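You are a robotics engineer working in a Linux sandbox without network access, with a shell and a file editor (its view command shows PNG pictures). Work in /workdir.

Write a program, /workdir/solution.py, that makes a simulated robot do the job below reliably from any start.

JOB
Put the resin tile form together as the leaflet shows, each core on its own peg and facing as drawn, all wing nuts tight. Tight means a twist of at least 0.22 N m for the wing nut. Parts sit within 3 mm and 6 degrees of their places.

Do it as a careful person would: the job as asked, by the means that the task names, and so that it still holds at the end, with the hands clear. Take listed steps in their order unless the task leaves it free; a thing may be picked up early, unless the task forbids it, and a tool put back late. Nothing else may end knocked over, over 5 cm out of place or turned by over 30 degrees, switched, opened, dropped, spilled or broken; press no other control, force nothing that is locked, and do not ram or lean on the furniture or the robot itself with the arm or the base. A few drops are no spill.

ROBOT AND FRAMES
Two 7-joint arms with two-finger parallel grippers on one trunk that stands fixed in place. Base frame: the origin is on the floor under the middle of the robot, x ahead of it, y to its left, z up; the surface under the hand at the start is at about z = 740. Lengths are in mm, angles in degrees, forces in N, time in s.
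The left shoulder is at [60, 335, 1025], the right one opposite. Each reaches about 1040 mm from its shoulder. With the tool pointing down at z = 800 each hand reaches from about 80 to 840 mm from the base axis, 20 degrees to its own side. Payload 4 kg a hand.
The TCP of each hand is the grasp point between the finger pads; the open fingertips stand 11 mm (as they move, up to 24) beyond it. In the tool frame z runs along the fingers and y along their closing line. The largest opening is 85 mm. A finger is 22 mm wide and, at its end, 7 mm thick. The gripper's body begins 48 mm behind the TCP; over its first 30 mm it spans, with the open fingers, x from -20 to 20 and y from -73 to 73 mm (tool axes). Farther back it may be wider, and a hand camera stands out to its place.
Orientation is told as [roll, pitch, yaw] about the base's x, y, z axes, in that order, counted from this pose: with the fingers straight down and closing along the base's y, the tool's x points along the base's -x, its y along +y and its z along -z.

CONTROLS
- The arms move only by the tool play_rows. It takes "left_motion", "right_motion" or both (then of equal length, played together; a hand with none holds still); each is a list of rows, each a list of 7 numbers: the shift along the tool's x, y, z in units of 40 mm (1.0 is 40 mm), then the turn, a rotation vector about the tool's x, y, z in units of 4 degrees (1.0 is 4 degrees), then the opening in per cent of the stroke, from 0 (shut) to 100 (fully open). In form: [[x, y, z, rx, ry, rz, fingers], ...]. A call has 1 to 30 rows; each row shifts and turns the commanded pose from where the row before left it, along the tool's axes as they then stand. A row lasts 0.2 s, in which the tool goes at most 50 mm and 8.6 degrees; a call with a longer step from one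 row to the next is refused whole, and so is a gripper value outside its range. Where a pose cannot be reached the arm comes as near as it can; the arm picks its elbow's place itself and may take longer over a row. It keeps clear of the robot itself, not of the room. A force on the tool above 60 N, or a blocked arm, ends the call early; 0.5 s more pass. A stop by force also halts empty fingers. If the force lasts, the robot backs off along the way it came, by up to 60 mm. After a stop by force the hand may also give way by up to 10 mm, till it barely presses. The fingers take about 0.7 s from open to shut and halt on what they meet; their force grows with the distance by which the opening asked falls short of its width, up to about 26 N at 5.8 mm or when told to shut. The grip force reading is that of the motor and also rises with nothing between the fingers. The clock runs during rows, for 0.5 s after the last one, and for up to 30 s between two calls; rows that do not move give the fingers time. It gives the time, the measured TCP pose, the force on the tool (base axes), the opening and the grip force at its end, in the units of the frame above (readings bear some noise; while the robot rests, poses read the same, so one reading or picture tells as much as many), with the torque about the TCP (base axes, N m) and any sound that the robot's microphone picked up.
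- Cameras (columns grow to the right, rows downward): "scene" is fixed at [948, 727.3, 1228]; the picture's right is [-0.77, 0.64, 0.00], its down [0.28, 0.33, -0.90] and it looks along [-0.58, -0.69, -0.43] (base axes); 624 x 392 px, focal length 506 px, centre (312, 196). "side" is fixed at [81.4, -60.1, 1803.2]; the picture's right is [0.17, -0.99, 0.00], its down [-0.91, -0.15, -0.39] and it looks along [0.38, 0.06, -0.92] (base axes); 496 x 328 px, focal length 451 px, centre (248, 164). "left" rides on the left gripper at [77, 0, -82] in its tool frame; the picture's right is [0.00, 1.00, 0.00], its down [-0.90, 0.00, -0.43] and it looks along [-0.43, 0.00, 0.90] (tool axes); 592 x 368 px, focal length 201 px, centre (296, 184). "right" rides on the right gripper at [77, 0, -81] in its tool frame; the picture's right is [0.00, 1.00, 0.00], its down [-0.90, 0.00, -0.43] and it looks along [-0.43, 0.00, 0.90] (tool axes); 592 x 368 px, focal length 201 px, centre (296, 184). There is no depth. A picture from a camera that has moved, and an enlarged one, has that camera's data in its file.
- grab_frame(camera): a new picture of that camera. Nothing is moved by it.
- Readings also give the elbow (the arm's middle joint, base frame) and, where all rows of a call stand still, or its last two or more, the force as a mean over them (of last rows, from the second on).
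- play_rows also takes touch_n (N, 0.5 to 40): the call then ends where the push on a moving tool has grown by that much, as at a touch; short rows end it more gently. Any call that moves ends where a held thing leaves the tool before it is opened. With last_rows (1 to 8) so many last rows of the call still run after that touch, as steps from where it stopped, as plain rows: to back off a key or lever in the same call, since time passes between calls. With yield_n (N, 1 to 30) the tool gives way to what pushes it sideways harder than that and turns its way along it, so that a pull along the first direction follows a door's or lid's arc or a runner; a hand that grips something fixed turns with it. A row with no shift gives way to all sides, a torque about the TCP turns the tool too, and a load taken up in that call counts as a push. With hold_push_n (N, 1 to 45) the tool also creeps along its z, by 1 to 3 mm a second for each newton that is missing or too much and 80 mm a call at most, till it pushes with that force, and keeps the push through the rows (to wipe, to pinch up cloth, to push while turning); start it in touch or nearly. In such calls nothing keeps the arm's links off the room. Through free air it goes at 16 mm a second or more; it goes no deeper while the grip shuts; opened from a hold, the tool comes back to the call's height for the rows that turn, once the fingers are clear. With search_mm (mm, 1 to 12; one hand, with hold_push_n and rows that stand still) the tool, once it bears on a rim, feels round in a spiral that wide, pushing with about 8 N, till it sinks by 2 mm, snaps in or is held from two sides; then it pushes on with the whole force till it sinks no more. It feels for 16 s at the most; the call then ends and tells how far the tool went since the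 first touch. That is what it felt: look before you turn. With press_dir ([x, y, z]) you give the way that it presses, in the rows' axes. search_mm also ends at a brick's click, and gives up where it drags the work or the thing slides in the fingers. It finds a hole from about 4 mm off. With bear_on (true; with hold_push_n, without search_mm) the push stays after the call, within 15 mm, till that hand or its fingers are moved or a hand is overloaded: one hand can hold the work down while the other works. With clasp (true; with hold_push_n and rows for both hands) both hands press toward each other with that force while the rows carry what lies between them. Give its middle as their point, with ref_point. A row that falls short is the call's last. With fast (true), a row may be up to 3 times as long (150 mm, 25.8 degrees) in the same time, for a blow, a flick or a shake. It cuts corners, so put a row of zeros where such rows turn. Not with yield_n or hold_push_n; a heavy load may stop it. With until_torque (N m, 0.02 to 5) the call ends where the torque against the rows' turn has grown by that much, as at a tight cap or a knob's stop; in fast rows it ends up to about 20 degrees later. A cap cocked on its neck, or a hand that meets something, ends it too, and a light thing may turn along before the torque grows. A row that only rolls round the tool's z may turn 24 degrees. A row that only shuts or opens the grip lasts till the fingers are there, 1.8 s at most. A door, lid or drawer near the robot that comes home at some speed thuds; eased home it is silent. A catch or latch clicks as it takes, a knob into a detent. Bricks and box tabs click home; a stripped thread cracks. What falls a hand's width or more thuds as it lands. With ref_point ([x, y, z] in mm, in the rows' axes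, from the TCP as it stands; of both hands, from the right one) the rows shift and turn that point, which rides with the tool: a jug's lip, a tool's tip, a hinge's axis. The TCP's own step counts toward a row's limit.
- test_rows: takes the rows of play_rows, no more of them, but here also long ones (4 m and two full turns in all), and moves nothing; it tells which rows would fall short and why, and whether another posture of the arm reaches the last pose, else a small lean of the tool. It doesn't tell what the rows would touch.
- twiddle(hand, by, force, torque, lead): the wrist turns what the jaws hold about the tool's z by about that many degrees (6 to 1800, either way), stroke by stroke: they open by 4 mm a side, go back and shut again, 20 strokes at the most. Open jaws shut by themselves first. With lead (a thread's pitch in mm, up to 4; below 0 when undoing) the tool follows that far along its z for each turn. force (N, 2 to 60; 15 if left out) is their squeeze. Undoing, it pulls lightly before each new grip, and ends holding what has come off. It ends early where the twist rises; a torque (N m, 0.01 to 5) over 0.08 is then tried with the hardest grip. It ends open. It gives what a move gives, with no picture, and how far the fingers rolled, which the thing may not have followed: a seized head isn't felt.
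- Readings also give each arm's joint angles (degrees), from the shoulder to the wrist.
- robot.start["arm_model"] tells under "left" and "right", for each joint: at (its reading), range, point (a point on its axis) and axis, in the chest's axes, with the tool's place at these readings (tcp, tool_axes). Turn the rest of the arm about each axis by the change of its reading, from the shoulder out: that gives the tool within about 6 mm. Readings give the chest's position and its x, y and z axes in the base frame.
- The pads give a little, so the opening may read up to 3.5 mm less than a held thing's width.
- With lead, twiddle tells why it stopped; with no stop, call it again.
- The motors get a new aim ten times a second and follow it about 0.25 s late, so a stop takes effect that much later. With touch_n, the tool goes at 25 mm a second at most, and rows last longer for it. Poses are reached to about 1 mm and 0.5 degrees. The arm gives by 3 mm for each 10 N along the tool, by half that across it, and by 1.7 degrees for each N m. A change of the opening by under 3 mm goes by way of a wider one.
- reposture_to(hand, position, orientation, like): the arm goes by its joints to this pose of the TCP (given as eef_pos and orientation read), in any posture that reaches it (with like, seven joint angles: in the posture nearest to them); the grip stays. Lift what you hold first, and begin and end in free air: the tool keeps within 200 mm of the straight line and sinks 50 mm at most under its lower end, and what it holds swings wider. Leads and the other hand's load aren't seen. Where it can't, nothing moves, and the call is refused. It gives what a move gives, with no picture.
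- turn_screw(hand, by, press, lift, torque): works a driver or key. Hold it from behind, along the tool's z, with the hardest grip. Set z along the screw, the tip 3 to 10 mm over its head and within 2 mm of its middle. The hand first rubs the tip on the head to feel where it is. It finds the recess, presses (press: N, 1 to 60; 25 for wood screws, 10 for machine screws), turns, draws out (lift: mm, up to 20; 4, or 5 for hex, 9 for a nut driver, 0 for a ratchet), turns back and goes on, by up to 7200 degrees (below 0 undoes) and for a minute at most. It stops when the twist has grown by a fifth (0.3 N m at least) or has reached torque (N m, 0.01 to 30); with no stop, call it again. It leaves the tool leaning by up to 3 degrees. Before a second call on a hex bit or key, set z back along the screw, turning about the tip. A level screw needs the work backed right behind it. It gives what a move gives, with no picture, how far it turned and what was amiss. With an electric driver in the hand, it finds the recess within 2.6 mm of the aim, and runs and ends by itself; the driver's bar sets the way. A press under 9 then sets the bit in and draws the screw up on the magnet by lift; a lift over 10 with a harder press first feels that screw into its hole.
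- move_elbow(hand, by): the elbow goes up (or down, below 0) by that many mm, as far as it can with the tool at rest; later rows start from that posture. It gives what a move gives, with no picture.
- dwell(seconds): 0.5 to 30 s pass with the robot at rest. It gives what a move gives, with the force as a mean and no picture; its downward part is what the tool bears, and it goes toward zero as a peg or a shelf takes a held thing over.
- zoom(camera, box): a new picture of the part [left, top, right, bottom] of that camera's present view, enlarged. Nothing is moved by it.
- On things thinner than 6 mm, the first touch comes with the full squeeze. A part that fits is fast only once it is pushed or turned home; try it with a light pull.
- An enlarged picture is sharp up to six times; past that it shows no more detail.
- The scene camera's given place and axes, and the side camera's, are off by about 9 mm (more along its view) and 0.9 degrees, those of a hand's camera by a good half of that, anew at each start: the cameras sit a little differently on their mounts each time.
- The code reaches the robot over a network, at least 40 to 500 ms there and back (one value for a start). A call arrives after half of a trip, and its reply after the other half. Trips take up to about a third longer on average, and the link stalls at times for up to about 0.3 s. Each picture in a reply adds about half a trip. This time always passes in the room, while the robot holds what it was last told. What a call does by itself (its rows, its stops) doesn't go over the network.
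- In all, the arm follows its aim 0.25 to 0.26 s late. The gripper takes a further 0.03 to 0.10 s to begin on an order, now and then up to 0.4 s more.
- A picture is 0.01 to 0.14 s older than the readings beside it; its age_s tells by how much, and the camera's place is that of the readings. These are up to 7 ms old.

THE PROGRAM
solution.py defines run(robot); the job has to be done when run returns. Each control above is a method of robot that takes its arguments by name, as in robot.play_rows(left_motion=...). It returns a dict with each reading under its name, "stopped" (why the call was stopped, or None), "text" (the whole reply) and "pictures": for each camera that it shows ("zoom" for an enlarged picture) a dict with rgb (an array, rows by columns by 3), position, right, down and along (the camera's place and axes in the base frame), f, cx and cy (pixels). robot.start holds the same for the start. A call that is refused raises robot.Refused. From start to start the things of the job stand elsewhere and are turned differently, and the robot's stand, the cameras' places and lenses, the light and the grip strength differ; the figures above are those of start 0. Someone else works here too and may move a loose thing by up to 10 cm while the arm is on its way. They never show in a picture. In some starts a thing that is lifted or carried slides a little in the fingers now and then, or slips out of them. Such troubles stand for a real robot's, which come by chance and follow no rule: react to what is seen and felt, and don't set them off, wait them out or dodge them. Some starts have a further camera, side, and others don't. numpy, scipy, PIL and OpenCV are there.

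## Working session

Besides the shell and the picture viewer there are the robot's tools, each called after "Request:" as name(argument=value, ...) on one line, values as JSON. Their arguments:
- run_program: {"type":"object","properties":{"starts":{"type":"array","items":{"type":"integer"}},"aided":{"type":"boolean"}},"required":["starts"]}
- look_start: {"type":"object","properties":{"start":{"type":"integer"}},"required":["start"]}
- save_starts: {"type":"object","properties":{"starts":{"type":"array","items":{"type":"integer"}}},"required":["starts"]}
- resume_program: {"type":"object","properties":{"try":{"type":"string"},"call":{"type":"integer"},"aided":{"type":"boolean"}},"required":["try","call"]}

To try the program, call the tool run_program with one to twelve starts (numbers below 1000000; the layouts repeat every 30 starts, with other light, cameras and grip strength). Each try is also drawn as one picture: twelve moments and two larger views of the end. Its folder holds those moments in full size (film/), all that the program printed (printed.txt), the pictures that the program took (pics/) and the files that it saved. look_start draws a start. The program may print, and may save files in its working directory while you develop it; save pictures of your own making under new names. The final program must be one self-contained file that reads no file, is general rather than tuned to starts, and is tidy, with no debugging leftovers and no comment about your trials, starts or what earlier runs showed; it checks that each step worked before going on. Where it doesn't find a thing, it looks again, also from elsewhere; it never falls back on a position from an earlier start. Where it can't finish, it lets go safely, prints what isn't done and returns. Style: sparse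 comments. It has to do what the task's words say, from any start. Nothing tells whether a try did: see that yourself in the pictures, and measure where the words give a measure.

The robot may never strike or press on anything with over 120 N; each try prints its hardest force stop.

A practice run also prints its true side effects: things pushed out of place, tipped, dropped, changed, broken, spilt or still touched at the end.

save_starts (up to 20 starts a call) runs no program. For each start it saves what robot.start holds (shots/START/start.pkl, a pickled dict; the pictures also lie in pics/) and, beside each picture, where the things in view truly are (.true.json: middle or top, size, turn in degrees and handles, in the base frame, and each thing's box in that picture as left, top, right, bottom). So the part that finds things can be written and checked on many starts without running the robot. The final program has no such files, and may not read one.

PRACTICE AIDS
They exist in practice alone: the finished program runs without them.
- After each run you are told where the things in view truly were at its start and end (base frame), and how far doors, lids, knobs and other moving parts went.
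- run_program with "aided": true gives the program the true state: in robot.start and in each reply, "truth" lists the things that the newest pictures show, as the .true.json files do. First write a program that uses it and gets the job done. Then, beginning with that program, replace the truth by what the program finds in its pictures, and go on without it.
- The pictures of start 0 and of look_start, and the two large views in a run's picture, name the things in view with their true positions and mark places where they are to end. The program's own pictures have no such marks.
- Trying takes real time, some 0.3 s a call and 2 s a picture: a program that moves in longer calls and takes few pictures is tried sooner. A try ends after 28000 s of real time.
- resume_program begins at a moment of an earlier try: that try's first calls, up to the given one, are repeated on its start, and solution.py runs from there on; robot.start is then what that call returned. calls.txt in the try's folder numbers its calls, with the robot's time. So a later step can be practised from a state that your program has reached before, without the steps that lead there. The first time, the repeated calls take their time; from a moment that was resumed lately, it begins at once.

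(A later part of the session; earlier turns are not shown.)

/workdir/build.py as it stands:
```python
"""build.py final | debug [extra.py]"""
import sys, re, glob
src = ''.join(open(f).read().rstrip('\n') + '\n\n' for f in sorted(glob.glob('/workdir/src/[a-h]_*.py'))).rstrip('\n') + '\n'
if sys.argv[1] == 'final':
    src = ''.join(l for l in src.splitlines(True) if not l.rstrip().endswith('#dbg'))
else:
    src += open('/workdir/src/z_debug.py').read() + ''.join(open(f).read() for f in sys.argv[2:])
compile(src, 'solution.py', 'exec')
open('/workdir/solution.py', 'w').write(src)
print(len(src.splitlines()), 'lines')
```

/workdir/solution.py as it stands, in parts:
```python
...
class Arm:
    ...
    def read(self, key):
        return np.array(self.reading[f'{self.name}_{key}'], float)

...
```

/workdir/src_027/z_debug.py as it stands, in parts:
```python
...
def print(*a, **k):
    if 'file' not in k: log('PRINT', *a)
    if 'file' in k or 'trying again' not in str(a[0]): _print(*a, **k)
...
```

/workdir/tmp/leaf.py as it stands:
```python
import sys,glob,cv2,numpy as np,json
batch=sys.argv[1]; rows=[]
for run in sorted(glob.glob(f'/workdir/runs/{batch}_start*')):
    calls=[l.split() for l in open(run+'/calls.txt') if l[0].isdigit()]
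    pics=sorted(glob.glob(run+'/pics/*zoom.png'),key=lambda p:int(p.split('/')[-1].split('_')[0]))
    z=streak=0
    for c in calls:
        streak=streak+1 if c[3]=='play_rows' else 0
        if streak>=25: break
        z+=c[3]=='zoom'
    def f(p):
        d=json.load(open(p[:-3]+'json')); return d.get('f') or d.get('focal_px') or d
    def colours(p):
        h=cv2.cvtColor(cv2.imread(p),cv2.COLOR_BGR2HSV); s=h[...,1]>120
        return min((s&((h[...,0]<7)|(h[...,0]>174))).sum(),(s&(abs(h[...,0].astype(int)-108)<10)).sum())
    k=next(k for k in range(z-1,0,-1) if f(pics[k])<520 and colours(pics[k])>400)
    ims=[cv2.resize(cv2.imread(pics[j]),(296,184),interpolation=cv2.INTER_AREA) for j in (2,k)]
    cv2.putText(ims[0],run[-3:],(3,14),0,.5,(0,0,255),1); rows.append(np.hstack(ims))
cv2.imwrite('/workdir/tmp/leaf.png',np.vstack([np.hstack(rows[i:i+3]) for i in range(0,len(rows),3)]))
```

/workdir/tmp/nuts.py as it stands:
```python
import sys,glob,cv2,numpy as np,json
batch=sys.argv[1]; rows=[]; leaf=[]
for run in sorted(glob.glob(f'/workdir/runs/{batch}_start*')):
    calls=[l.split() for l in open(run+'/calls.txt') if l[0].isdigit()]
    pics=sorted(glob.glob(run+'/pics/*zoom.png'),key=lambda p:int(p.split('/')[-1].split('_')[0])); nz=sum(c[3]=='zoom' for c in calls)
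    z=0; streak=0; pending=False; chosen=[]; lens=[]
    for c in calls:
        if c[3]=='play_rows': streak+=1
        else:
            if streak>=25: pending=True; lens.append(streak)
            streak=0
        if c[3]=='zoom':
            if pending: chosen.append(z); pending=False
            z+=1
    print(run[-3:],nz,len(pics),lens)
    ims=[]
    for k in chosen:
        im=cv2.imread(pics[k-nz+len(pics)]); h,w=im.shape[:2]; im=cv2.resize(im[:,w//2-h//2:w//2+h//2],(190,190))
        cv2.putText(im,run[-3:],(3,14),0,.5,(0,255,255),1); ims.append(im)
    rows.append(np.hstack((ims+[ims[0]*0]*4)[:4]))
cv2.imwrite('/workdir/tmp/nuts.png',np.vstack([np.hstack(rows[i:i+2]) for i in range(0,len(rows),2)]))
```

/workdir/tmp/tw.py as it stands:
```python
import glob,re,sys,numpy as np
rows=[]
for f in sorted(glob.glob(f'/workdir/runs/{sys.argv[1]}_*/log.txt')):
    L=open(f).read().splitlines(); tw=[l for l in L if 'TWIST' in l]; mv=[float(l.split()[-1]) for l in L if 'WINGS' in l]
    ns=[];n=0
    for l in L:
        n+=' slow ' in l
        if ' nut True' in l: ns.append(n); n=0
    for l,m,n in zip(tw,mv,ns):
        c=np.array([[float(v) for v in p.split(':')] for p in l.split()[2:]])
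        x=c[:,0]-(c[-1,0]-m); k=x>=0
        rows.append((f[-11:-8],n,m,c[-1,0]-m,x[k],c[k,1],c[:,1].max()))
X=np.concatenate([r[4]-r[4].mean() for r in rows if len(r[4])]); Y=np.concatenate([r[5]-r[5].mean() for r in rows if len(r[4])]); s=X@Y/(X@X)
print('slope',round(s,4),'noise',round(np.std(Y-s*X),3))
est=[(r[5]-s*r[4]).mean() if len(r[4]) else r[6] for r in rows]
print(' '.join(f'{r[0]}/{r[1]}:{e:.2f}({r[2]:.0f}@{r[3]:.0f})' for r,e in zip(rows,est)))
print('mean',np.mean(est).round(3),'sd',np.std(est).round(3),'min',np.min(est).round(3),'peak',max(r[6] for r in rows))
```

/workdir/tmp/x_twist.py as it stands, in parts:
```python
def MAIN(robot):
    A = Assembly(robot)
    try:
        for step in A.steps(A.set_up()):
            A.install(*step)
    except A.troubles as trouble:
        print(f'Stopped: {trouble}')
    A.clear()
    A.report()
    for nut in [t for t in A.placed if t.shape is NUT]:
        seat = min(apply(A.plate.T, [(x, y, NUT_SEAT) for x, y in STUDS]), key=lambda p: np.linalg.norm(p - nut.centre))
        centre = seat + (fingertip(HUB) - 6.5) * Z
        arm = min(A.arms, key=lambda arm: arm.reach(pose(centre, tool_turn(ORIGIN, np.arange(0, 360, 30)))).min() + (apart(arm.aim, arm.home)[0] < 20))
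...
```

View /workdir/tmp/w191b.png

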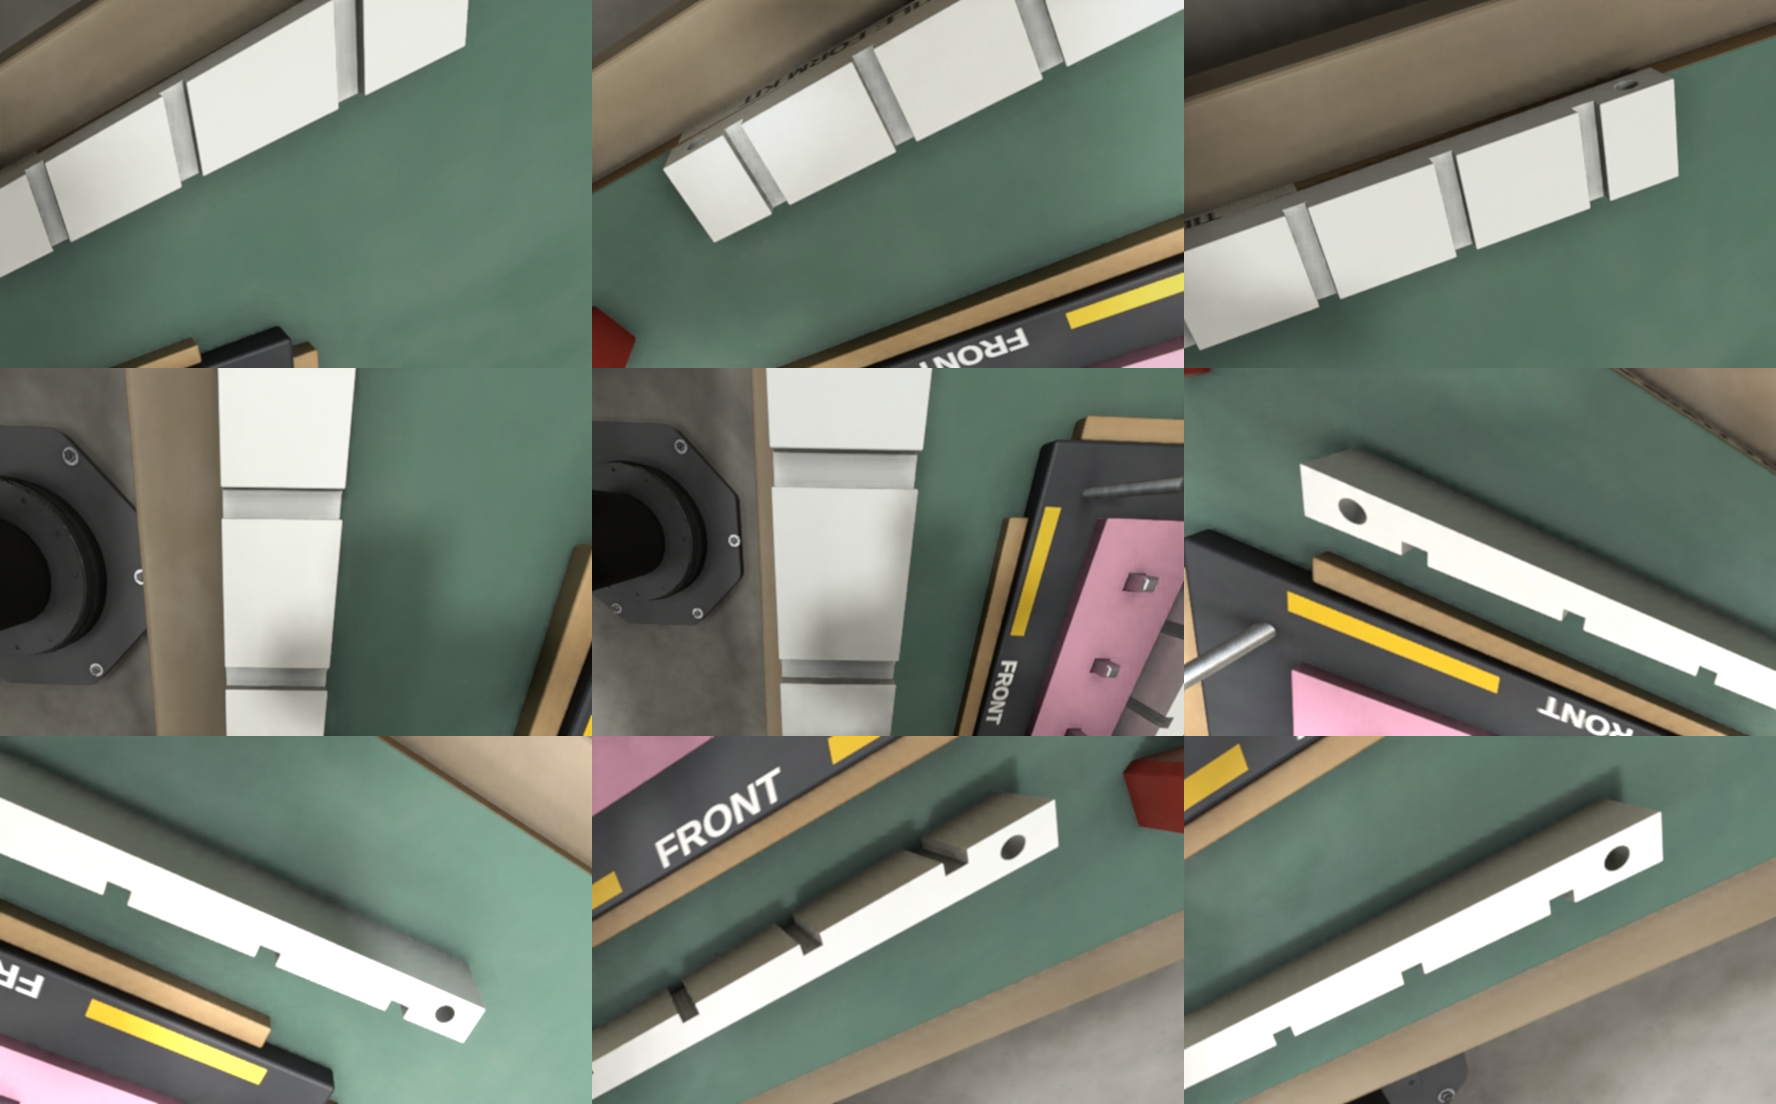

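```bash
cd /workdir && sed 's/^            A.install(\*step)/            if step[0] in (LINER, WALL, BAR, NUT): A.install(*step)/' tmp/x_twist.py > tmp/x_twist_short.py && sed -n 1,9p tmp/x_twist_short.py && python build.py debug tmp/x_twist_short.py && grep -c "left the tool" runs/027_*/printed.txt
```

```text
def MAIN(robot):
    A = Assembly(robot)
    try:
        for step in A.steps(A.set_up()):
            if step[0] in (LINER, WALL, BAR, NUT): A.install(*step)
    except A.troubles as trouble:
        print(f'Stopped: {trouble}')
    A.clear()
2223 lines
runs/027_start181/printed.txt:3
runs/027_start184/printed.txt:0
runs/027_start186/printed.txt:2
runs/027_start187/printed.txt:0
runs/027_start188/printed.txt:0
runs/027_start190/printed.txt:3
runs/027_start191/printed.txt:4
runs/027_start192/printed.txt:2
runs/027_start199/printed.txt:0
runs/027_start203/printed.txt:3
runs/027_start206/printed.txt:0
runs/027_start209/printed.txt:0
```

Request:
run_program(starts=[181,184,186,187,188,192,199,206], aided=true)

```text
start 181: the program ran to its end; ended at 1547 s after 960 calls; force stops 0; side effects: none; picture: runs/028_start181/film.png
truly, at the start (base frame, mm): floor liner middle [592.0, 365.0, 766.0], turned 0.0 degrees; grooved wall middle [644.0, 527.0, 757.0], turned 170.0 degrees; clamp bar middle [464.0, 133.0, 760.0], turned -109.0 degrees; grooved wall middle [705.0, 298.0, 772.0], turned -7.0 degrees; clamp bar middle [695.0, 242.0, 760.0], turned 99.0 degrees; divider middle [687.0, -155.0, 768.0], turned -90.0 degrees; divider middle [687.0, -197.0, 768.0], turned -90.0 degrees; divider middle [687.0, -239.0, 768.0], turned -90.0 degrees; divider middle [687.0, -281.0, 768.0], turned -90.0 degrees; divider middle [687.0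, -323.0, 768.0], turned -90.0 degrees; red triangle core middle [449.0, -96.0, 775.0], turned -122.0 degrees; green round core middle [493.0, -144.0, 775.0], turned -156.0 degrees; yellow diamond core middle [418.0, -394.0, 760.0], turned -61.0 degrees; blue cross core middle [436.0, -259.0, 775.0], turned -147.0 degrees; wing nut middle [495.0, -415.0, 749.0], turned -95.0 degrees; wing nut middle [618.0, -239.0, 764.0], turned -155.0 degrees
truly, at the end (base frame, mm): floor liner middle [612.0, 48.0, 774.0], turned -90.0 degrees; grooved wall middle [576.0, 50.0, 787.0], turned -90.0 degrees; clamp bar middle [611.0, -68.0, 809.0], turned -90.0 degrees; grooved wall middle [648.0, 48.0, 787.0], turned 89.0 degrees; clamp bar middle [612.0, 165.0, 809.0], turned 90.0 degrees; divider middle [687.0, -155.0, 768.0], turned -90.0 degrees; divider middle [687.0, -197.0, 768.0], turned -90.0 degrees; divider middle [687.0, -239.0, 768.0], turned -90.0 degrees; divider middle [687.0, -281.0, 768.0], turned -90.0 degrees; divider middle [687.0, -323.0, 768.0], turned -90.0 degrees; red triangle core middle [449.0, -96.0, 775.0], turned -122.0 degrees; green round core middle [493.0, -144.0, 775.0], turned -156.0 degrees; yellow diamond core middle [418.0, -394.0, 760.0], turned -61.0 degrees; blue cross core middle [436.0, -259.0, 775.0], turned -147.0 degrees; wing nut middle [576.0, -68.0, 823.0], turned 4.0 degrees; wing nut middle [649.0, 166.0, 823.0], turned -174.0 degrees
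Not done: 1 x red core, 1 x green core, 1 x yellow core, 1 x blue core, 5 x divider.

start 184: the program ran to its end; ended at 1399 s after 879 calls; force stops 0; side effects: none; picture: runs/028_start184/film.png
truly, at the start (base frame, mm): floor liner middle [492.0, 315.0, 766.0], turned 0.0 degrees; grooved wall middle [492.0, 195.0, 772.0], turned 0.0 degrees; clamp bar middle [478.0, 455.0, 754.0], turned -14.0 degrees; grooved wall middle [492.0, 247.0, 772.0], turned 0.0 degrees; clamp bar middle [668.0, 335.0, 745.0], turned 5.0 degrees; divider middle [587.0, -205.0, 768.0], turned -90.0 degrees; divider middle [587.0, -247.0, 768.0], turned -90.0 degrees; divider middle [587.0, -289.0, 768.0], turned -90.0 degrees; divider middle [587.0, -331.0, 768.0], turned -90.0 degrees; divider middle [587.0, -373.0, 768.0], turned -90.0 degrees; red triangle core middle [600.0, -131.0, 775.0], turned 165.0 degrees; green round core middle [681.0, -460.0, 753.0], turned -179.0 degrees; yellow diamond core middle [315.0, -385.0, 760.0], turned 58.0 degrees; blue cross core middle [355.0, -479.0, 760.0], turned -174.0 degrees; wing nut middle [471.0, -271.0, 764.0], turned 155.0 degrees; wing nut middle [602.0, -53.0, 764.0], turned 126.0 degrees
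truly, at the end (base frame, mm): floor liner middle [511.0, -1.0, 774.0], turned -90.0 degrees; grooved wall middle [547.0, -1.0, 787.0], turned 90.0 degrees; clamp bar middle [512.0, -119.0, 809.0], turned -90.0 degrees; grooved wall middle [475.0, -2.0, 787.0], turned -90.0 degrees; clamp bar middle [512.0, 116.0, 809.0], turned 89.0 degrees; divider middle [587.0, -205.0, 768.0], turned -90.0 degrees; divider middle [587.0, -247.0, 768.0], turned -90.0 degrees; divider middle [587.0, -289.0, 768.0], turned -90.0 degrees; divider middle [587.0, -331.0, 768.0], turned -90.0 degrees; divider middle [587.0, -373.0, 768.0], turned -90.0 degrees; red triangle core middle [600.0, -131.0, 775.0], turned 165.0 degrees; green round core middle [681.0, -460.0, 753.0], turned -179.0 degrees; yellow diamond core middle [315.0, -385.0, 760.0], turned 58.0 degrees; blue cross core middle [355.0, -479.0, 760.0], turned -174.0 degrees; wing nut middle [475.0, 116.0, 823.0], turned -137.0 degrees; wing nut middle [547.0, 116.0, 823.0], turned -110.0 degrees
Not done: 1 x red core, 1 x green core, 1 x yellow core, 1 x blue core, 5 x divider.

start 186: the program ran to its end; ended at 1380 s after 861 calls; force stops 0; side effects: none; picture: runs/028_start186/film.png
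truly, at the start (base frame, mm): floor liner middle [492.0, 265.0, 766.0], turned 0.0 degrees; grooved wall middle [492.0, 145.0, 772.0], turned 0.0 degrees; clamp bar middle [664.0, 246.0, 757.0], turned -138.0 degrees; grooved wall middle [383.0, -82.0, 772.0], turned 100.0 degrees; clamp bar middle [586.0, 426.0, 745.0], turned -115.0 degrees; divider middle [587.0, -255.0, 768.0], turned -90.0 degrees; divider middle [587.0, -297.0, 768.0], turned -90.0 degrees; divider middle [587.0, -339.0, 768.0], turned -90.0 degrees; divider middle [587.0, -381.0, 768.0], turned -90.0 degrees; divider middle [587.0, -423.0, 768.0], turned -90.0 degrees; red triangle core middle [685.0, -436.0, 760.0], turned 68.0 degrees; green round core middle [360.0, -259.0, 775.0], turned 145.0 degrees; yellow diamond core middle [568.0, -521.0, 760.0], turned 28.0 degrees; blue cross core middle [516.0, -433.0, 775.0], turned -66.0 degrees; wing nut middle [355.0, -530.0, 749.0], turned 131.0 degrees; wing nut middle [372.0, -329.0, 764.0], turned -166.0 degrees
truly, at the end (base frame, mm): floor liner middle [512.0, -48.0, 774.0], turned -91.0 degrees; grooved wall middle [476.0, -49.0, 787.0], turned -90.0 degrees; clamp bar middle [514.0, 68.0, 809.0], turned -90.0 degrees; grooved wall middle [548.0, -49.0, 787.0], turned 89.0 degrees; clamp bar middle [511.0, -166.0, 809.0], turned -91.0 degrees; divider middle [587.0, -255.0, 768.0], turned -90.0 degrees; divider middle [587.0, -297.0, 768.0], turned -90.0 degrees; divider middle [587.0, -339.0, 768.0], turned -90.0 degrees; divider middle [587.0, -381.0, 768.0], turned -90.0 degrees; divider middle [587.0, -423.0, 768.0], turned -90.0 degrees; red triangle core middle [685.0, -436.0, 760.0], turned 68.0 degrees; green round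 core middle [360.0, -259.0, 775.0], turned 145.0 degrees; yellow diamond core middle [568.0, -521.0, 760.0], turned 28.0 degrees; blue cross core middle [516.0, -433.0, 775.0], turned -66.0 degrees; wing nut middle [475.0, -166.0, 823.0], turned -148.0 degrees; wing nut middle [477.0, 68.0, 823.0], turned 38.0 degrees
Not done: 1 x red core, 1 x green core, 1 x yellow core, 1 x blue core, 5 x divider.

start 187: the program ran to its end; ended at 1440 s after 898 calls; force stops 0; side effects: none; picture: runs/028_start187/film.png
truly, at the start (base frame, mm): floor liner middle [492.0, 315.0, 766.0], turned 0.0 degrees; grooved wall middle [540.0, 182.0, 772.0], turned -5.0 degrees; clamp bar middle [676.0, 318.0, 753.0], turned -20.0 degrees; grooved wall middle [556.0, 453.0, 757.0], turned 167.0 degrees; clamp bar middle [342.0, 313.0, 760.0], turned -178.0 degrees; divider middle [587.0, -205.0, 768.0], turned -90.0 degrees; divider middle [587.0, -247.0, 768.0], turned -90.0 degrees; divider middle [587.0, -289.0, 768.0], turned -90.0 degrees; divider middle [587.0, -331.0, 768.0], turned -90.0 degrees; divider middle [587.0, -373.0, 768.0], turned -90.0 degrees; red triangle core middle [417.0, -454.0, 760.0], turned -119.0 degrees; green round core middle [668.0, 25.0, 760.0], turned -160.0 degrees; yellow diamond core middle [354.0, -433.0, 760.0], turned 39.0 degrees; blue cross core middle [440.0, -239.0, 775.0], turned -32.0 degrees; wing nut middle [516.0, -258.0, 764.0], turned -3.0 degrees; wing nut middle [635.0, -154.0, 764.0], turned -170.0 degrees
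truly, at the end (base frame, mm): floor liner middle [513.0, 0.0, 774.0], turned -90.0 degrees; grooved wall middle [549.0, 1.0, 787.0], turned 90.0 degrees; clamp bar middle [514.0, 118.0, 809.0], turned 91.0 degrees; grooved wall middle [477.0, 2.0, 787.0], turned -90.0 degrees; clamp bar middle [513.0, -117.0, 809.0], turned 89.0 degrees; divider middle [587.0, -205.0, 768.0], turned -90.0 degrees; divider middle [587.0, -247.0, 768.0], turned -90.0 degrees; divider middle [587.0, -289.0, 768.0], turned -90.0 degrees; divider middle [587.0, -331.0, 768.0], turned -90.0 degrees; divider middle [587.0, -373.0, 768.0], turned -90.0 degrees; red triangle core middle [417.0, -454.0, 760.0], turned -119.0 degrees; green round core middle [668.0, 25.0, 760.0], turned -160.0 degrees; yellow diamond core middle [354.0, -433.0, 760.0], turned 39.0 degrees; blue cross core middle [440.0, -239.0, 775.0], turned -32.0 degrees; wing nut middle [477.0, 118.0, 823.0], turned 37.0 degrees; wing nut middle [549.0, 118.0, 823.0], turned 161.0 degrees
Not done: 1 x red core, 1 x green core, 1 x yellow core, 1 x blue core, 5 x divider.

start 188: the program ran to its end; ended at 1583 s after 1003 calls; force stops 0; side effects: none; picture: runs/028_start188/film.png
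truly, at the start (base frame, mm): floor liner middle [542.0, 365.0, 766.0], turned 0.0 degrees; grooved wall middle [542.0, 245.0, 772.0], turned 0.0 degrees; clamp bar middle [437.0, 514.0, 745.0], turned 75.0 degrees; grooved wall middle [542.0, 297.0, 772.0], turned 0.0 degrees; clamp bar middle [535.0, 455.0, 760.0], turned -23.0 degrees; divider middle [637.0, -155.0, 768.0], turned -90.0 degrees; divider middle [637.0, -197.0, 768.0], turned -90.0 degrees; divider middle [637.0, -239.0, 768.0], turned -90.0 degrees; divider middle [637.0, -281.0, 768.0], turned -90.0 degrees; divider middle [637.0, -323.0, 768.0], turned -90.0 degrees; red triangle core middle [658.0, -15.0, 775.0], turned -157.0 degrees; green round core middle [407.0, 50.0, 775.0], turned -170.0 degrees; yellow diamond core middle [671.0, -401.0, 760.0], turned -159.0 degrees; blue cross core middle [376.0, -400.0, 760.0], turned 120.0 degrees; wing nut middle [719.0, -358.0, 746.0], turned -112.0 degrees; wing nut middle [411.0, -201.0, 764.0], turned 149.0 degrees
truly, at the end (base frame, mm): floor liner middle [563.0, 51.0, 774.0], turned -90.0 degrees; grooved wall middle [599.0, 51.0, 787.0], turned 89.0 degrees; clamp bar middle [562.0, -65.0, 809.0], turned 90.0 degrees; grooved wall middle [525.0, 52.0, 787.0], turned -90.0 degrees; clamp bar middle [562.0, 168.0, 809.0], turned 89.0 degrees; divider middle [637.0, -155.0, 768.0], turned -90.0 degrees; divider middle [637.0, -197.0, 768.0], turned -90.0 degrees; divider middle [637.0, -239.0, 768.0], turned -90.0 degrees; divider middle [637.0, -281.0, 768.0], turned -90.0 degrees; divider middle [637.0, -323.0, 768.0], turned -90.0 degrees; red triangle core middle [658.0, -15.0, 775.0], turned -157.0 degrees; green round core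 middle [407.0, 50.0, 775.0], turned -170.0 degrees; yellow diamond core middle [671.0, -401.0, 760.0], turned -159.0 degrees; blue cross core middle [376.0, -400.0, 760.0], turned 120.0 degrees; wing nut middle [598.0, -66.0, 823.0], turned -175.0 degrees; wing nut middle [599.0, 168.0, 823.0], turned 126.0 degrees
Not done: 1 x red core, 1 x green core, 1 x yellow core, 1 x blue core, 5 x divider.

start 192: the program ran to its end; ended at 1543 s after 964 calls; force stops 0; side effects: none; picture: runs/028_start192/film.png
truly, at the start (base frame, mm): floor liner middle [542.0, 315.0, 766.0], turned 0.0 degrees; grooved wall middle [736.0, 186.0, 756.0], turned 99.0 degrees; clamp bar middle [445.0, 462.0, 745.0], turned -108.0 degrees; grooved wall middle [540.0, 247.0, 772.0], turned 0.0 degrees; clamp bar middle [679.0, 405.0, 760.0], turned -59.0 degrees; divider middle [637.0, -205.0, 768.0], turned -90.0 degrees; divider middle [637.0, -247.0, 768.0], turned -90.0 degrees; divider middle [637.0, -289.0, 768.0], turned -90.0 degrees; divider middle [637.0, -331.0, 768.0], turned -90.0 degrees; divider middle [637.0, -373.0, 768.0], turned -90.0 degrees; red triangle core middle [403.0, -275.0, 775.0], turned 49.0 degrees; green round core middle [721.0, -321.0, 760.0], turned 112.0 degrees; yellow diamond core middle [435.0, -490.0, 760.0], turned 110.0 degrees; blue cross core middle [502.0, -483.0, 760.0], turned -103.0 degrees; wing nut middle [441.0, -50.0, 764.0], turned -21.0 degrees; wing nut middle [694.0, -139.0, 764.0], turned -4.0 degrees
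truly, at the end (base frame, mm): floor liner middle [561.0, -1.0, 774.0], turned -90.0 degrees; grooved wall middle [598.0, -2.0, 787.0], turned 90.0 degrees; clamp bar middle [561.0, -118.0, 809.0], turned 90.0 degrees; grooved wall middle [524.0, -1.0, 787.0], turned -90.0 degrees; clamp bar middle [561.0, 115.0, 809.0], turned -90.0 degrees; divider middle [637.0, -205.0, 768.0], turned -90.0 degrees; divider middle [637.0, -247.0, 768.0], turned -90.0 degrees; divider middle [637.0, -289.0, 768.0], turned -90.0 degrees; divider middle [637.0, -331.0, 768.0], turned -90.0 degrees; divider middle [637.0, -373.0, 768.0], turned -90.0 degrees; red triangle core middle [403.0, -275.0, 775.0], turned 49.0 degrees; green round core middle [721.0, -321.0, 760.0], turned 112.0 degrees; yellow diamond core middle [435.0, -490.0, 760.0], turned 110.0 degrees; blue cross core middle [502.0, -483.0, 760.0], turned -103.0 degrees; wing nut middle [598.0, 116.0, 823.0], turned 38.0 degrees; wing nut middle [526.0, 116.0, 823.0], turned -25.0 degrees
Not done: 1 x red core, 1 x green core, 1 x yellow core, 1 x blue core, 5 x divider.

start 199: the program ran to its end; ended at 1558 s after 950 calls; force stops 0; side effects: none; picture: runs/028_start199/film.png
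truly, at the start (base frame, mm): floor liner middle [492.0, 415.0, 766.0], turned 0.0 degrees; grooved wall middle [492.0, 295.0, 772.0], turned 0.0 degrees; clamp bar middle [370.0, 553.0, 753.0], turned 59.0 degrees; grooved wall middle [512.0, 328.0, 772.0], turned 179.0 degrees; clamp bar middle [612.0, 533.0, 756.0], turned -119.0 degrees; divider middle [587.0, -105.0, 768.0], turned -90.0 degrees; divider middle [587.0, -147.0, 768.0], turned -90.0 degrees; divider middle [587.0, -189.0, 768.0], turned -90.0 degrees; divider middle [587.0, -231.0, 768.0], turned -90.0 degrees; divider middle [587.0, -273.0, 768.0], turned -90.0 degrees; red triangle core middle [690.0, -309.0, 752.0], turned -179.0 degrees; green round core middle [313.0, 111.0, 760.0], turned -26.0 degrees; yellow diamond core middle [369.0, -187.0, 775.0], turned 42.0 degrees; blue cross core middle [349.0, -43.0, 775.0], turned -148.0 degrees; wing nut middle [414.0, 169.0, 764.0], turned -36.0 degrees; wing nut middle [380.0, -370.0, 749.0], turned -16.0 degrees
truly, at the end (base frame, mm): floor liner middle [512.0, 100.0, 774.0], turned -90.0 degrees; grooved wall middle [548.0, 101.0, 787.0], turned 89.0 degrees; clamp bar middle [510.0, -17.0, 809.0], turned -91.0 degrees; grooved wall middle [475.0, 101.0, 787.0], turned -91.0 degrees; clamp bar middle [513.0, 218.0, 809.0], turned 90.0 degrees; divider middle [587.0, -105.0, 768.0], turned -90.0 degrees; divider middle [587.0, -147.0, 768.0], turned -90.0 degrees; divider middle [587.0, -189.0, 768.0], turned -90.0 degrees; divider middle [587.0, -231.0, 768.0], turned -90.0 degrees; divider middle [587.0, -273.0, 768.0], turned -90.0 degrees; red triangle core middle [690.0, -309.0, 752.0], turned -179.0 degrees; green round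 core middle [313.0, 111.0, 760.0], turned -26.0 degrees; yellow diamond core middle [369.0, -187.0, 775.0], turned 42.0 degrees; blue cross core middle [349.0, -43.0, 775.0], turned -148.0 degrees; wing nut middle [549.0, 217.0, 823.0], turned -80.0 degrees; wing nut middle [547.0, -17.0, 823.0], turned -117.0 degrees
Not done: 1 x red core, 1 x green core, 1 x yellow core, 1 x blue core, 5 x divider.

start 206: the program ran to its end; ended at 1678 s after 926 calls; force stops 0; side effects: none; picture: runs/028_start206/film.png
truly, at the start (base frame, mm): floor liner middle [542.0, 265.0, 766.0], turned 0.0 degrees; grooved wall middle [396.0, 87.0, 772.0], turned 87.0 degrees; clamp bar middle [572.0, 207.0, 760.0], turned -95.0 degrees; grooved wall middle [608.0, 400.0, 757.0], turned 174.0 degrees; clamp bar middle [576.0, 160.0, 760.0], turned -100.0 degrees; divider middle [637.0, -255.0, 768.0], turned -90.0 degrees; divider middle [637.0, -297.0, 768.0], turned -90.0 degrees; divider middle [637.0, -339.0, 768.0], turned -90.0 degrees; divider middle [637.0, -381.0, 768.0], turned -90.0 degrees; divider middle [637.0, -423.0, 768.0], turned -90.0 degrees; red triangle core middle [394.0, -236.0, 775.0], turned 137.0 degrees; green round core middle [455.0, -402.0, 775.0], turned 16.0 degrees; yellow diamond core middle [714.0, -409.0, 760.0], turned 130.0 degrees; blue cross core middle [682.0, -189.0, 775.0], turned -3.0 degrees; wing nut middle [419.0, -286.0, 764.0], turned 163.0 degrees; wing nut middle [411.0, -498.0, 749.0], turned 47.0 degrees
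truly, at the end (base frame, mm): floor liner middle [562.0, -50.0, 774.0], turned -91.0 degrees; grooved wall middle [599.0, -51.0, 787.0], turned 90.0 degrees; clamp bar middle [561.0, -167.0, 809.0], turned 90.0 degrees; grooved wall middle [526.0, -50.0, 787.0], turned -90.0 degrees; clamp bar middle [564.0, 67.0, 809.0], turned -91.0 degrees; divider middle [637.0, -255.0, 768.0], turned -90.0 degrees; divider middle [637.0, -297.0, 768.0], turned -90.0 degrees; divider middle [637.0, -339.0, 768.0], turned -90.0 degrees; divider middle [637.0, -381.0, 768.0], turned -90.0 degrees; divider middle [637.0, -423.0, 768.0], turned -90.0 degrees; red triangle core middle [394.0, -236.0, 775.0], turned 137.0 degrees; green round core middle [455.0, -402.0, 775.0], turned 15.0 degrees; yellow diamond core middle [714.0, -409.0, 760.0], turned 130.0 degrees; blue cross core middle [682.0, -189.0, 775.0], turned -3.0 degrees; wing nut middle [599.0, 66.0, 823.0], turned -176.0 degrees; wing nut middle [525.0, -167.0, 823.0], turned -119.0 degrees
Not done: 1 x red core, 1 x green core, 1 x yellow core, 1 x blue core, 5 x divider.
```

```bash
cd /workdir && cp tmp/final_027.py solution.py && md5sum solution.py runs/027_start181/solution.py && python tmp/tw.py 028; grep -h "SOUND" runs/028_*/log.txt | cut -d' ' -f2- | sort | uniq -c; grep -il crack runs/028_*/log.txt; grep -h "TWIST\|WINGS" runs/028_start18[14]/log.txt | cut -c1-420
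```

```text
6ae66fe7d33cdd9d78a3b364c43f7e5b  solution.py
6ae66fe7d33cdd9d78a3b364c43f7e5b  runs/027_start181/solution.py
slope 0.0223 noise 0.065
181/3:0.47(2@28) 181/2:0.41(4@28) 181/2:0.34(11@28) 181/3:0.48(4@28) 184/2:0.34(9@29) 184/2:0.36(7@29) 184/2:0.38(7@30) 184/3:0.56(-0@30) 186/2:0.40(8@27) 186/3:0.42(2@27) 186/3:0.41(7@28) 186/3:0.54(2@27) 187/2:0.35(6@27) 187/3:0.40(3@27) 187/3:0.41(3@27) 187/3:0.46(4@27) 188/3:0.47(3@27) 188/3:0.42(6@28) 188/2:0.38(8@27) 188/3:0.39(5@26) 192/2:0.39(8@29) 192/2:0.39(10@28) 192/2:0.38(6@29) 192/3:0.33(4@28) 199/2:0.25(7@27) 199/3:0.38(6@27) 199/3:0.50(1@27) 199/3:0.37(1@27) 206/3:0.48(1@27) 206/3:0.44(3@27) 206/3:0.42(4@27) 206/3:0.48(2@27)
mean 0.413 sd 0.063 min 0.252 peak 0.76
1377 TWIST 4:0.15 8:0.11 12:0.13 16:0.10 16:0.11 18:0.06 19:0.08 20:0.08 20:0.06 22:0.04 23:0.02 24:0.05 25:0.04 26:0.09 26:0.22 27:0.26 28:0.40 29:0.42 30:0.56
1386 WINGS moved 1.50
1426 TWIST 4:0.13 8:0.10 12:0.11 16:0.10 17:0.08 18:0.04 19:0.06 20:0.05 21:0.07 22:0.09 23:0.04 24:0.06 25:0.12 26:0.15 27:0.16 28:0.31 28:0.29 29:0.31 30:0.43 31:0.54 32:0.57
1434 WINGS moved 3.72
1487 TWIST 4:0.13 8:0.14 12:0.09 16:0.15 17:0.16 18:0.15 19:0.04 20:0.07 21:0.04 22:0.10 23:0.06 24:0.07 25:0.02 25:0.18 26:0.20 27:0.18 28:0.33 29:0.43 30:0.50 31:0.40 32:0.46 33:0.46 34:0.46 35:0.47 36:0.49 37:0.47 38:0.52 39:0.53
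1495 WINGS moved 11.01
1534 TWIST 4:0.09 8:0.19 12:0.13 16:0.16 17:0.10 18:0.11 19:0.05 20:0.03 21:0.06 22:0.05 23:0.03 24:0.13 25:0.26 26:0.26 27:0.32 28:0.35 28:0.39 29:0.47 30:0.55 31:0.49 32:0.58
1542 WINGS moved 3.63
1226 TWIST 4:0.06 8:0.11 12:0.07 16:0.06 17:0.06 18:0.05 19:-0.00 20:0.02 21:0.06 22:0.04 23:0.05 24:0.03 25:0.07 26:0.10 27:0.19 27:0.24 28:0.41 29:0.34 30:0.46 31:0.45 32:0.43 33:0.38 34:0.51 35:0.44 36:0.41 37:0.49 38:0.50
1236 WINGS moved 9.16
1283 TWIST 4:0.11 8:0.09 12:0.10 16:0.15 17:0.15 18:0.04 19:0.04 20:0.07 20:0.02 22:0.02 23:0.06 24:0.12 24:0.09 26:0.12 26:0.23 27:0.31 28:0.25 29:0.38 30:0.31 31:0.42 32:0.43 33:0.42 34:0.49 35:0.50 36:0.56
1291 WINGS moved 6.83
1337 TWIST 4:0.07 8:0.12 12:0.09 16:0.02 17:0.05 18:0.04 19:0.07 20:0.01 21:0.04 22:0.03 23:-0.00 24:0.01 25:0.08 26:0.17 27:0.26 28:0.24 28:0.26 29:0.30 30:0.38 31:0.43 32:0.36 33:0.48 34:0.54 35:0.50 36:0.52 37:0.50
1348 WINGS moved 7.30
1385 TWIST 4:0.12 8:0.12 12:0.07 16:0.07 17:0.08 18:0.10 19:0.02 20:0.07 21:0.07 22:0.06 23:0.07 24:0.01 25:-0.01 26:0.10 27:0.20 28:0.28 29:0.40 29:0.46 30:0.56
1395 WINGS moved -0.04
```

```bash
cd /workdir && sed -n 1,22p solution.py; grep -n "#" solution.py | grep -v "^[0-9]*:# ---" ; grep -n -i "log(\|dbg\|truth\|pickle\|imwrite\|trial\|earlier run\|start [0-9]" solution.py; grep -n "print(" solution.py; python - <<'E'
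import ast,collections
t=ast.parse(open('/workdir/solution.py').read())
used=collections.Counter()
for n in ast.walk(t):
    if isinstance(n,ast.Name) and isinstance(n.ctx,ast.Load): used[n.id]+=1
    if isinstance(n,ast.Attribute): used[n.attr]+=1
defs=[n.name for n in ast.walk(t) if isinstance(n,(ast.FunctionDef,ast.ClassDef))]+[x.id for n in t.body if isinstance(n,ast.Assign) for g in n.targets for x in ast.walk(g) if isinstance(x,ast.Name)]+[(a.asname or a.name) for n in t.body if isinstance(n,(ast.Import,ast.ImportFrom)) for a in n.names]
print('unused:',[d for d in defs if not used[d] and not d.startswith('__')])
E
```

```text
"""Assembles the resin tile form: liner, walls, dividers, cores, clamp bars, wing nuts.

Poses are 4x4 matrices, lengths mm, angles degrees. The form's frame lies in the middle of the
base plate's top, x towards its back, y along its length.
"""
import collections
import contextlib
import functools
import itertools

import cv2
import numpy as np
from scipy import ndimage
from scipy.optimize import least_squares
from scipy.spatial import ConvexHull
from scipy.spatial.transform import Rotation

X, Y, Z = np.eye(3)
ORIGIN = np.zeros(3)
DOWN = np.diag([-1.0, 1.0, -1.0])
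inverse = np.linalg.inv

1824:TIGHT = 0.47  # N m; a noisy reading ends the turn early, so this lies well above the 0.22 asked for
596:        return np.where(free, np.log(span.max(-1) / span.min(-1)), np.inf)
1411:                 + 6 * np.log(ranges) + 3 * arm.framing(tools, points) + arm.strain(tools)
1966:                print(f'{shape.name}: {trouble}; trying again')
2042:                print(f'While clearing the hands: {trouble}')
2047:        print(f'Not done: {parts}.' if missing else 'The form is put together and the wing nuts are tight.')
2056:        print(f'Stopped: {trouble}')
unused: ['run']
```

Request:
run_program(starts=[194,196,200,205], aided=false)

```text
start 194: the program ran to its end; ended at 2095 s after 1288 calls; force stops 0; side effects: none; picture: runs/029_start194/film.png
truly, at the start (base frame, mm): floor liner middle [592.0, 365.0, 766.0], turned 0.0 degrees; grooved wall middle [592.0, 245.0, 772.0], turned 0.0 degrees; clamp bar middle [452.0, 421.0, 760.0], turned 87.0 degrees; grooved wall middle [633.0, 518.0, 757.0], turned 8.0 degrees; clamp bar middle [783.0, 400.0, 745.0], turned -3.0 degrees; divider middle [687.0, -155.0, 768.0], turned -90.0 degrees; divider middle [687.0, -197.0, 768.0], turned -90.0 degrees; divider middle [687.0, -239.0, 768.0], turned -90.0 degrees; divider middle [687.0, -281.0, 768.0], turned -90.0 degrees; divider middle [687.0, -323.0, 768.0], turned -90.0 degrees; red triangle core middle [574.0, -362.0, 775.0], turned 162.0 degrees; green round core middle [524.0, -54.0, 775.0], turned 173.0 degrees; yellow diamond core middle [622.0, -412.0, 751.0], turned 149.0 degrees; blue cross core middle [457.0, -412.0, 760.0], turned -142.0 degrees; wing nut middle [718.0, 7.0, 764.0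], turned 98.0 degrees; wing nut middle [438.0, -72.0, 764.0], turned -165.0 degrees
truly, at the end (base frame, mm): floor liner middle [613.0, 51.0, 774.0], turned 90.0 degrees; grooved wall middle [649.0, 50.0, 787.0], turned 90.0 degrees; clamp bar middle [612.0, -67.0, 809.0], turned -91.0 degrees; grooved wall middle [576.0, 50.0, 787.0], turned -90.0 degrees; clamp bar middle [612.0, 168.0, 809.0], turned 90.0 degrees; divider middle [614.0, 150.0, 791.0], turned -90.0 degrees; divider middle [614.0, 100.0, 791.0], turned 91.0 degrees; divider middle [614.0, 50.0, 791.0], turned -89.0 degrees; divider middle [614.0, 0.0, 791.0], turned -89.0 degrees; divider middle [614.0, -50.0, 791.0], turned -90.0 degrees; red triangle core middle [612.0, 122.0, 798.0], turned -90.0 degrees; green round core middle [613.0, 75.0, 798.0], turned 1.0 degrees; yellow diamond core middle [613.0, 25.0, 798.0], turned 90.0 degrees; blue cross core middle [613.0, -24.0, 798.0], turned 91.0 degrees; wing nut middle [649.0, 167.0, 823.0], turned 32.0 degrees; wing nut middle [576.0, -67.0, 823.0], turned 34.0 degrees
divider: stopped in row 25 (right hand): the held thing left the tool; the commanded pose is now the measured one; trying again
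divider: stopped in row 27 (right hand): the held thing left the tool; the commanded pose is now the measured one; trying again
The form is put together and the wing nuts are tight.

start 196: the program ran to its end; ended at 1948 s after 1080 calls; force stops 0; side effects: none; picture: runs/029_start196/film.png
truly, at the start (base frame, mm): floor liner middle [542.0, 265.0, 766.0], turned 0.0 degrees; grooved wall middle [497.0, 139.0, 772.0], turned 172.0 degrees; clamp bar middle [476.0, 388.0, 754.0], turned 70.0 degrees; grooved wall middle [542.0, 197.0, 772.0], turned 0.0 degrees; clamp bar middle [728.0, 380.0, 745.0], turned 25.0 degrees; divider middle [637.0, -255.0, 768.0], turned -90.0 degrees; divider middle [637.0, -297.0, 768.0], turned -90.0 degrees; divider middle [637.0, -339.0, 768.0], turned -90.0 degrees; divider middle [637.0, -381.0, 768.0], turned -90.0 degrees; divider middle [637.0, -423.0, 768.0], turned -90.0 degrees; red triangle core middle [541.0, -417.0, 775.0], turned -90.0 degrees; green round core middle [436.0, -294.0, 775.0], turned 110.0 degrees; yellow diamond core middle [437.0, -537.0, 760.0], turned -5.0 degrees; blue cross core middle [654.0, -178.0, 775.0], turned 9.0 degrees; wing nut middle [470.0, -412.0, 764.0], turned -135.0 degrees; wing nut middle [666.0, -496.0, 749.0], turned -148.0 degrees
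truly, at the end (base frame, mm): floor liner middle [562.0, -48.0, 774.0], turned -90.0 degrees; grooved wall middle [599.0, -50.0, 787.0], turned 90.0 degrees; clamp bar middle [563.0, 67.0, 809.0], turned -90.0 degrees; grooved wall middle [526.0, -48.0, 787.0], turned -91.0 degrees; clamp bar middle [560.0, -167.0, 809.0], turned 90.0 degrees; divider middle [563.0, 51.0, 791.0], turned 89.0 degrees; divider middle [562.0, 1.0, 791.0], turned 89.0 degrees; divider middle [562.0, -49.0, 791.0], turned 89.0 degrees; divider middle [561.0, -99.0, 791.0], turned -91.0 degrees; divider middle [563.0, -149.0, 791.0], turned -91.0 degrees; red triangle core middle [563.0, 24.0, 798.0], turned -91.0 degrees; green round core middle [562.0, -25.0, 798.0], turned -91.0 degrees; yellow diamond core middle [561.0, -74.0, 798.0], turned 0.0 degrees; blue cross core middle [562.0, -125.0, 798.0], turned 90.0 degrees; wing nut middle [597.0, -166.0, 823.0], turned -170.0 degrees; wing nut middle [526.0, 68.0, 823.0], turned 47.0 degrees
divider: stopped in row 24 (right hand): the held thing left the tool; the commanded pose is now the measured one; trying again
clamp bar: it seems to have been moved; trying again
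The form is put together and the wing nuts are tight.

start 200: the program ran to its end; ended at 2104 s after 1188 calls; force stops 0; side effects: none; picture: runs/029_start200/film.png
truly, at the start (base frame, mm): floor liner middle [542.0, 265.0, 766.0], turned 0.0 degrees; grooved wall middle [575.0, 138.0, 772.0], turned 4.0 degrees; clamp bar middle [466.0, 397.0, 755.0], turned -2.0 degrees; grooved wall middle [542.0, 197.0, 772.0], turned 0.0 degrees; clamp bar middle [688.0, 354.0, 760.0], turned -124.0 degrees; divider middle [637.0, -255.0, 768.0], turned -90.0 degrees; divider middle [637.0, -297.0, 768.0], turned -90.0 degrees; divider middle [637.0, -339.0, 768.0], turned -90.0 degrees; divider middle [637.0, -381.0, 768.0], turned -90.0 degrees; divider middle [637.0, -423.0, 768.0], turned -90.0 degrees; red triangle core middle [673.0, -192.0, 775.0], turned 68.0 degrees; green round core middle [424.0, -151.0, 775.0], turned 76.0 degrees; yellow diamond core middle [486.0, -226.0, 775.0], turned 170.0 degrees; blue cross core middle [458.0, -55.0, 775.0], turned -64.0 degrees; wing nut middle [508.0, -370.0, 764.0], turned 78.0 degrees; wing nut middle [648.0, -483.0, 749.0], turned -141.0 degrees
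truly, at the end (base frame, mm): floor liner middle [561.0, -49.0, 774.0], turned -90.0 degrees; grooved wall middle [598.0, -50.0, 787.0], turned 90.0 degrees; clamp bar middle [560.0, -166.0, 809.0], turned -91.0 degrees; grooved wall middle [526.0, -50.0, 787.0], turned -91.0 degrees; clamp bar middle [563.0, 68.0, 809.0], turned -91.0 degrees; divider middle [562.0, 50.0, 791.0], turned -90.0 degrees; divider middle [562.0, 1.0, 791.0], turned -90.0 degrees; divider middle [561.0, -49.0, 791.0], turned -90.0 degrees; divider middle [560.0, -99.0, 791.0], turned -90.0 degrees; divider middle [563.0, -151.0, 791.0], turned -90.0 degrees; red triangle core middle [562.0, 23.0, 798.0], turned -90.0 degrees; green round core middle [562.0, -24.0, 798.0], turned -3.0 degrees; yellow diamond core middle [562.0, -74.0, 798.0], turned 89.0 degrees; blue cross core middle [561.0, -124.0, 798.0], turned 90.0 degrees; wing nut middle [598.0, 68.0, 823.0], turned 104.0 degrees; wing nut middle [597.0, -166.0, 823.0], turned 131.0 degrees
wing nut: stopped in row 3 (right hand): the held thing left the tool; the commanded pose is now the measured one; trying again
The form is put together and the wing nuts are tight.

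start 205: the program ran to its end; ended at 2286 s after 1262 calls; force stops 0; side effects: none; picture: runs/029_start205/film.png
truly, at the start (base frame, mm): floor liner middle [492.0, 265.0, 766.0], turned 0.0 degrees; grooved wall middle [492.0, 145.0, 772.0], turned 0.0 degrees; clamp bar middle [373.0, 422.0, 745.0], turned 145.0 degrees; grooved wall middle [492.0, 197.0, 772.0], turned 0.0 degrees; clamp bar middle [537.0, 379.0, 758.0], turned 4.0 degrees; divider middle [587.0, -255.0, 768.0], turned -90.0 degrees; divider middle [587.0, -297.0, 768.0], turned -90.0 degrees; divider middle [587.0, -339.0, 768.0], turned -90.0 degrees; divider middle [587.0, -381.0, 768.0], turned -90.0 degrees; divider middle [587.0, -423.0, 768.0], turned -90.0 degrees; red triangle core middle [332.0, -193.0, 775.0], turned -172.0 degrees; green round core middle [389.0, -28.0, 775.0], turned 95.0 degrees; yellow diamond core middle [488.0, -384.0, 775.0], turned 151.0 degrees; blue cross core middle [672.0, -332.0, 760.0], turned -49.0 degrees; wing nut middle [392.0, -95.0, 764.0], turned 95.0 degrees; wing nut middle [485.0, -251.0, 764.0], turned -17.0 degrees
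truly, at the end (base frame, mm): floor liner middle [512.0, -49.0, 774.0], turned -90.0 degrees; grooved wall middle [549.0, -49.0, 787.0], turned 90.0 degrees; clamp bar middle [511.0, -166.0, 809.0], turned -89.0 degrees; grooved wall middle [476.0, -48.0, 787.0], turned 90.0 degrees; clamp bar middle [513.0, 68.0, 809.0], turned -90.0 degrees; divider middle [512.0, 52.0, 791.0], turned 90.0 degrees; divider middle [513.0, 2.0, 791.0], turned 90.0 degrees; divider middle [512.0, -48.0, 791.0], turned 90.0 degrees; divider middle [512.0, -99.0, 791.0], turned 89.0 degrees; divider middle [513.0, -148.0, 791.0], turned -90.0 degrees; red triangle core middle [513.0, 23.0, 798.0], turned -90.0 degrees; green round core middle [512.0, -24.0, 798.0], turned -179.0 degrees; yellow diamond core middle [513.0, -74.0, 798.0], turned 180.0 degrees; blue cross core middle [511.0, -123.0, 798.0], turned -90.0 degrees; wing nut middle [476.0, -166.0, 823.0], turned -77.0 degrees; wing nut middle [549.0, 68.0, 823.0], turned 165.0 degrees
wall: stopped in row 9 (right hand): the held thing left the tool; the commanded pose is now the measured one; trying again
red core: stopped in row 12 (left hand): the held thing left the tool; the commanded pose is now the measured one; trying again
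The form is put together and the wing nuts are tight.
```

```bash
cd /workdir && md5sum solution.py tmp/final_027.py && python tmp/nuts.py 029; sed 's/rows\[i:i+3\]/rows[i:i+2]/; s/len(rows),3)/len(rows),2)/; s/(296,184)/(444,276)/' tmp/leaf.py > tmp/leaf2.py && python tmp/leaf2.py 029; grep -c "left the tool" runs/02[79]_*/printed.txt; cat runs/02[79]_*/printed.txt | sed 's/^[a-z ]*: //; s/stopped in row [0-9]* ([a-z ]*)//' | sort | uniq -c
```

```text
6ae66fe7d33cdd9d78a3b364c43f7e5b  solution.py
6ae66fe7d33cdd9d78a3b364c43f7e5b  tmp/final_027.py
194 235 235 [66, 67, 64, 65]
196 199 199 [68, 67, 68, 66]
200 217 217 [68, 66, 68, 65]
205 249 249 [68, 67, 66, 65]
runs/027_start181/printed.txt:3
runs/027_start184/printed.txt:0
runs/027_start186/printed.txt:2
runs/027_start187/printed.txt:0
runs/027_start188/printed.txt:0
runs/027_start190/printed.txt:3
runs/027_start191/printed.txt:4
runs/027_start192/printed.txt:2
runs/027_start199/printed.txt:0
runs/027_start203/printed.txt:3
runs/027_start206/printed.txt:0
runs/027_start209/printed.txt:0
runs/029_start194/printed.txt:2
runs/029_start196/printed.txt:1
runs/029_start200/printed.txt:1
runs/029_start205/printed.txt:2
     23 : the held thing left the tool; the commanded pose is now the measured one; trying again
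     16 The form is put together and the wing nuts are tight.
      1 a clamp bar is not where it was; trying again
      8 it seems to have been moved; trying again
      1 the fingers are empty; trying again
      3 the fingers did not close on it; trying again
```

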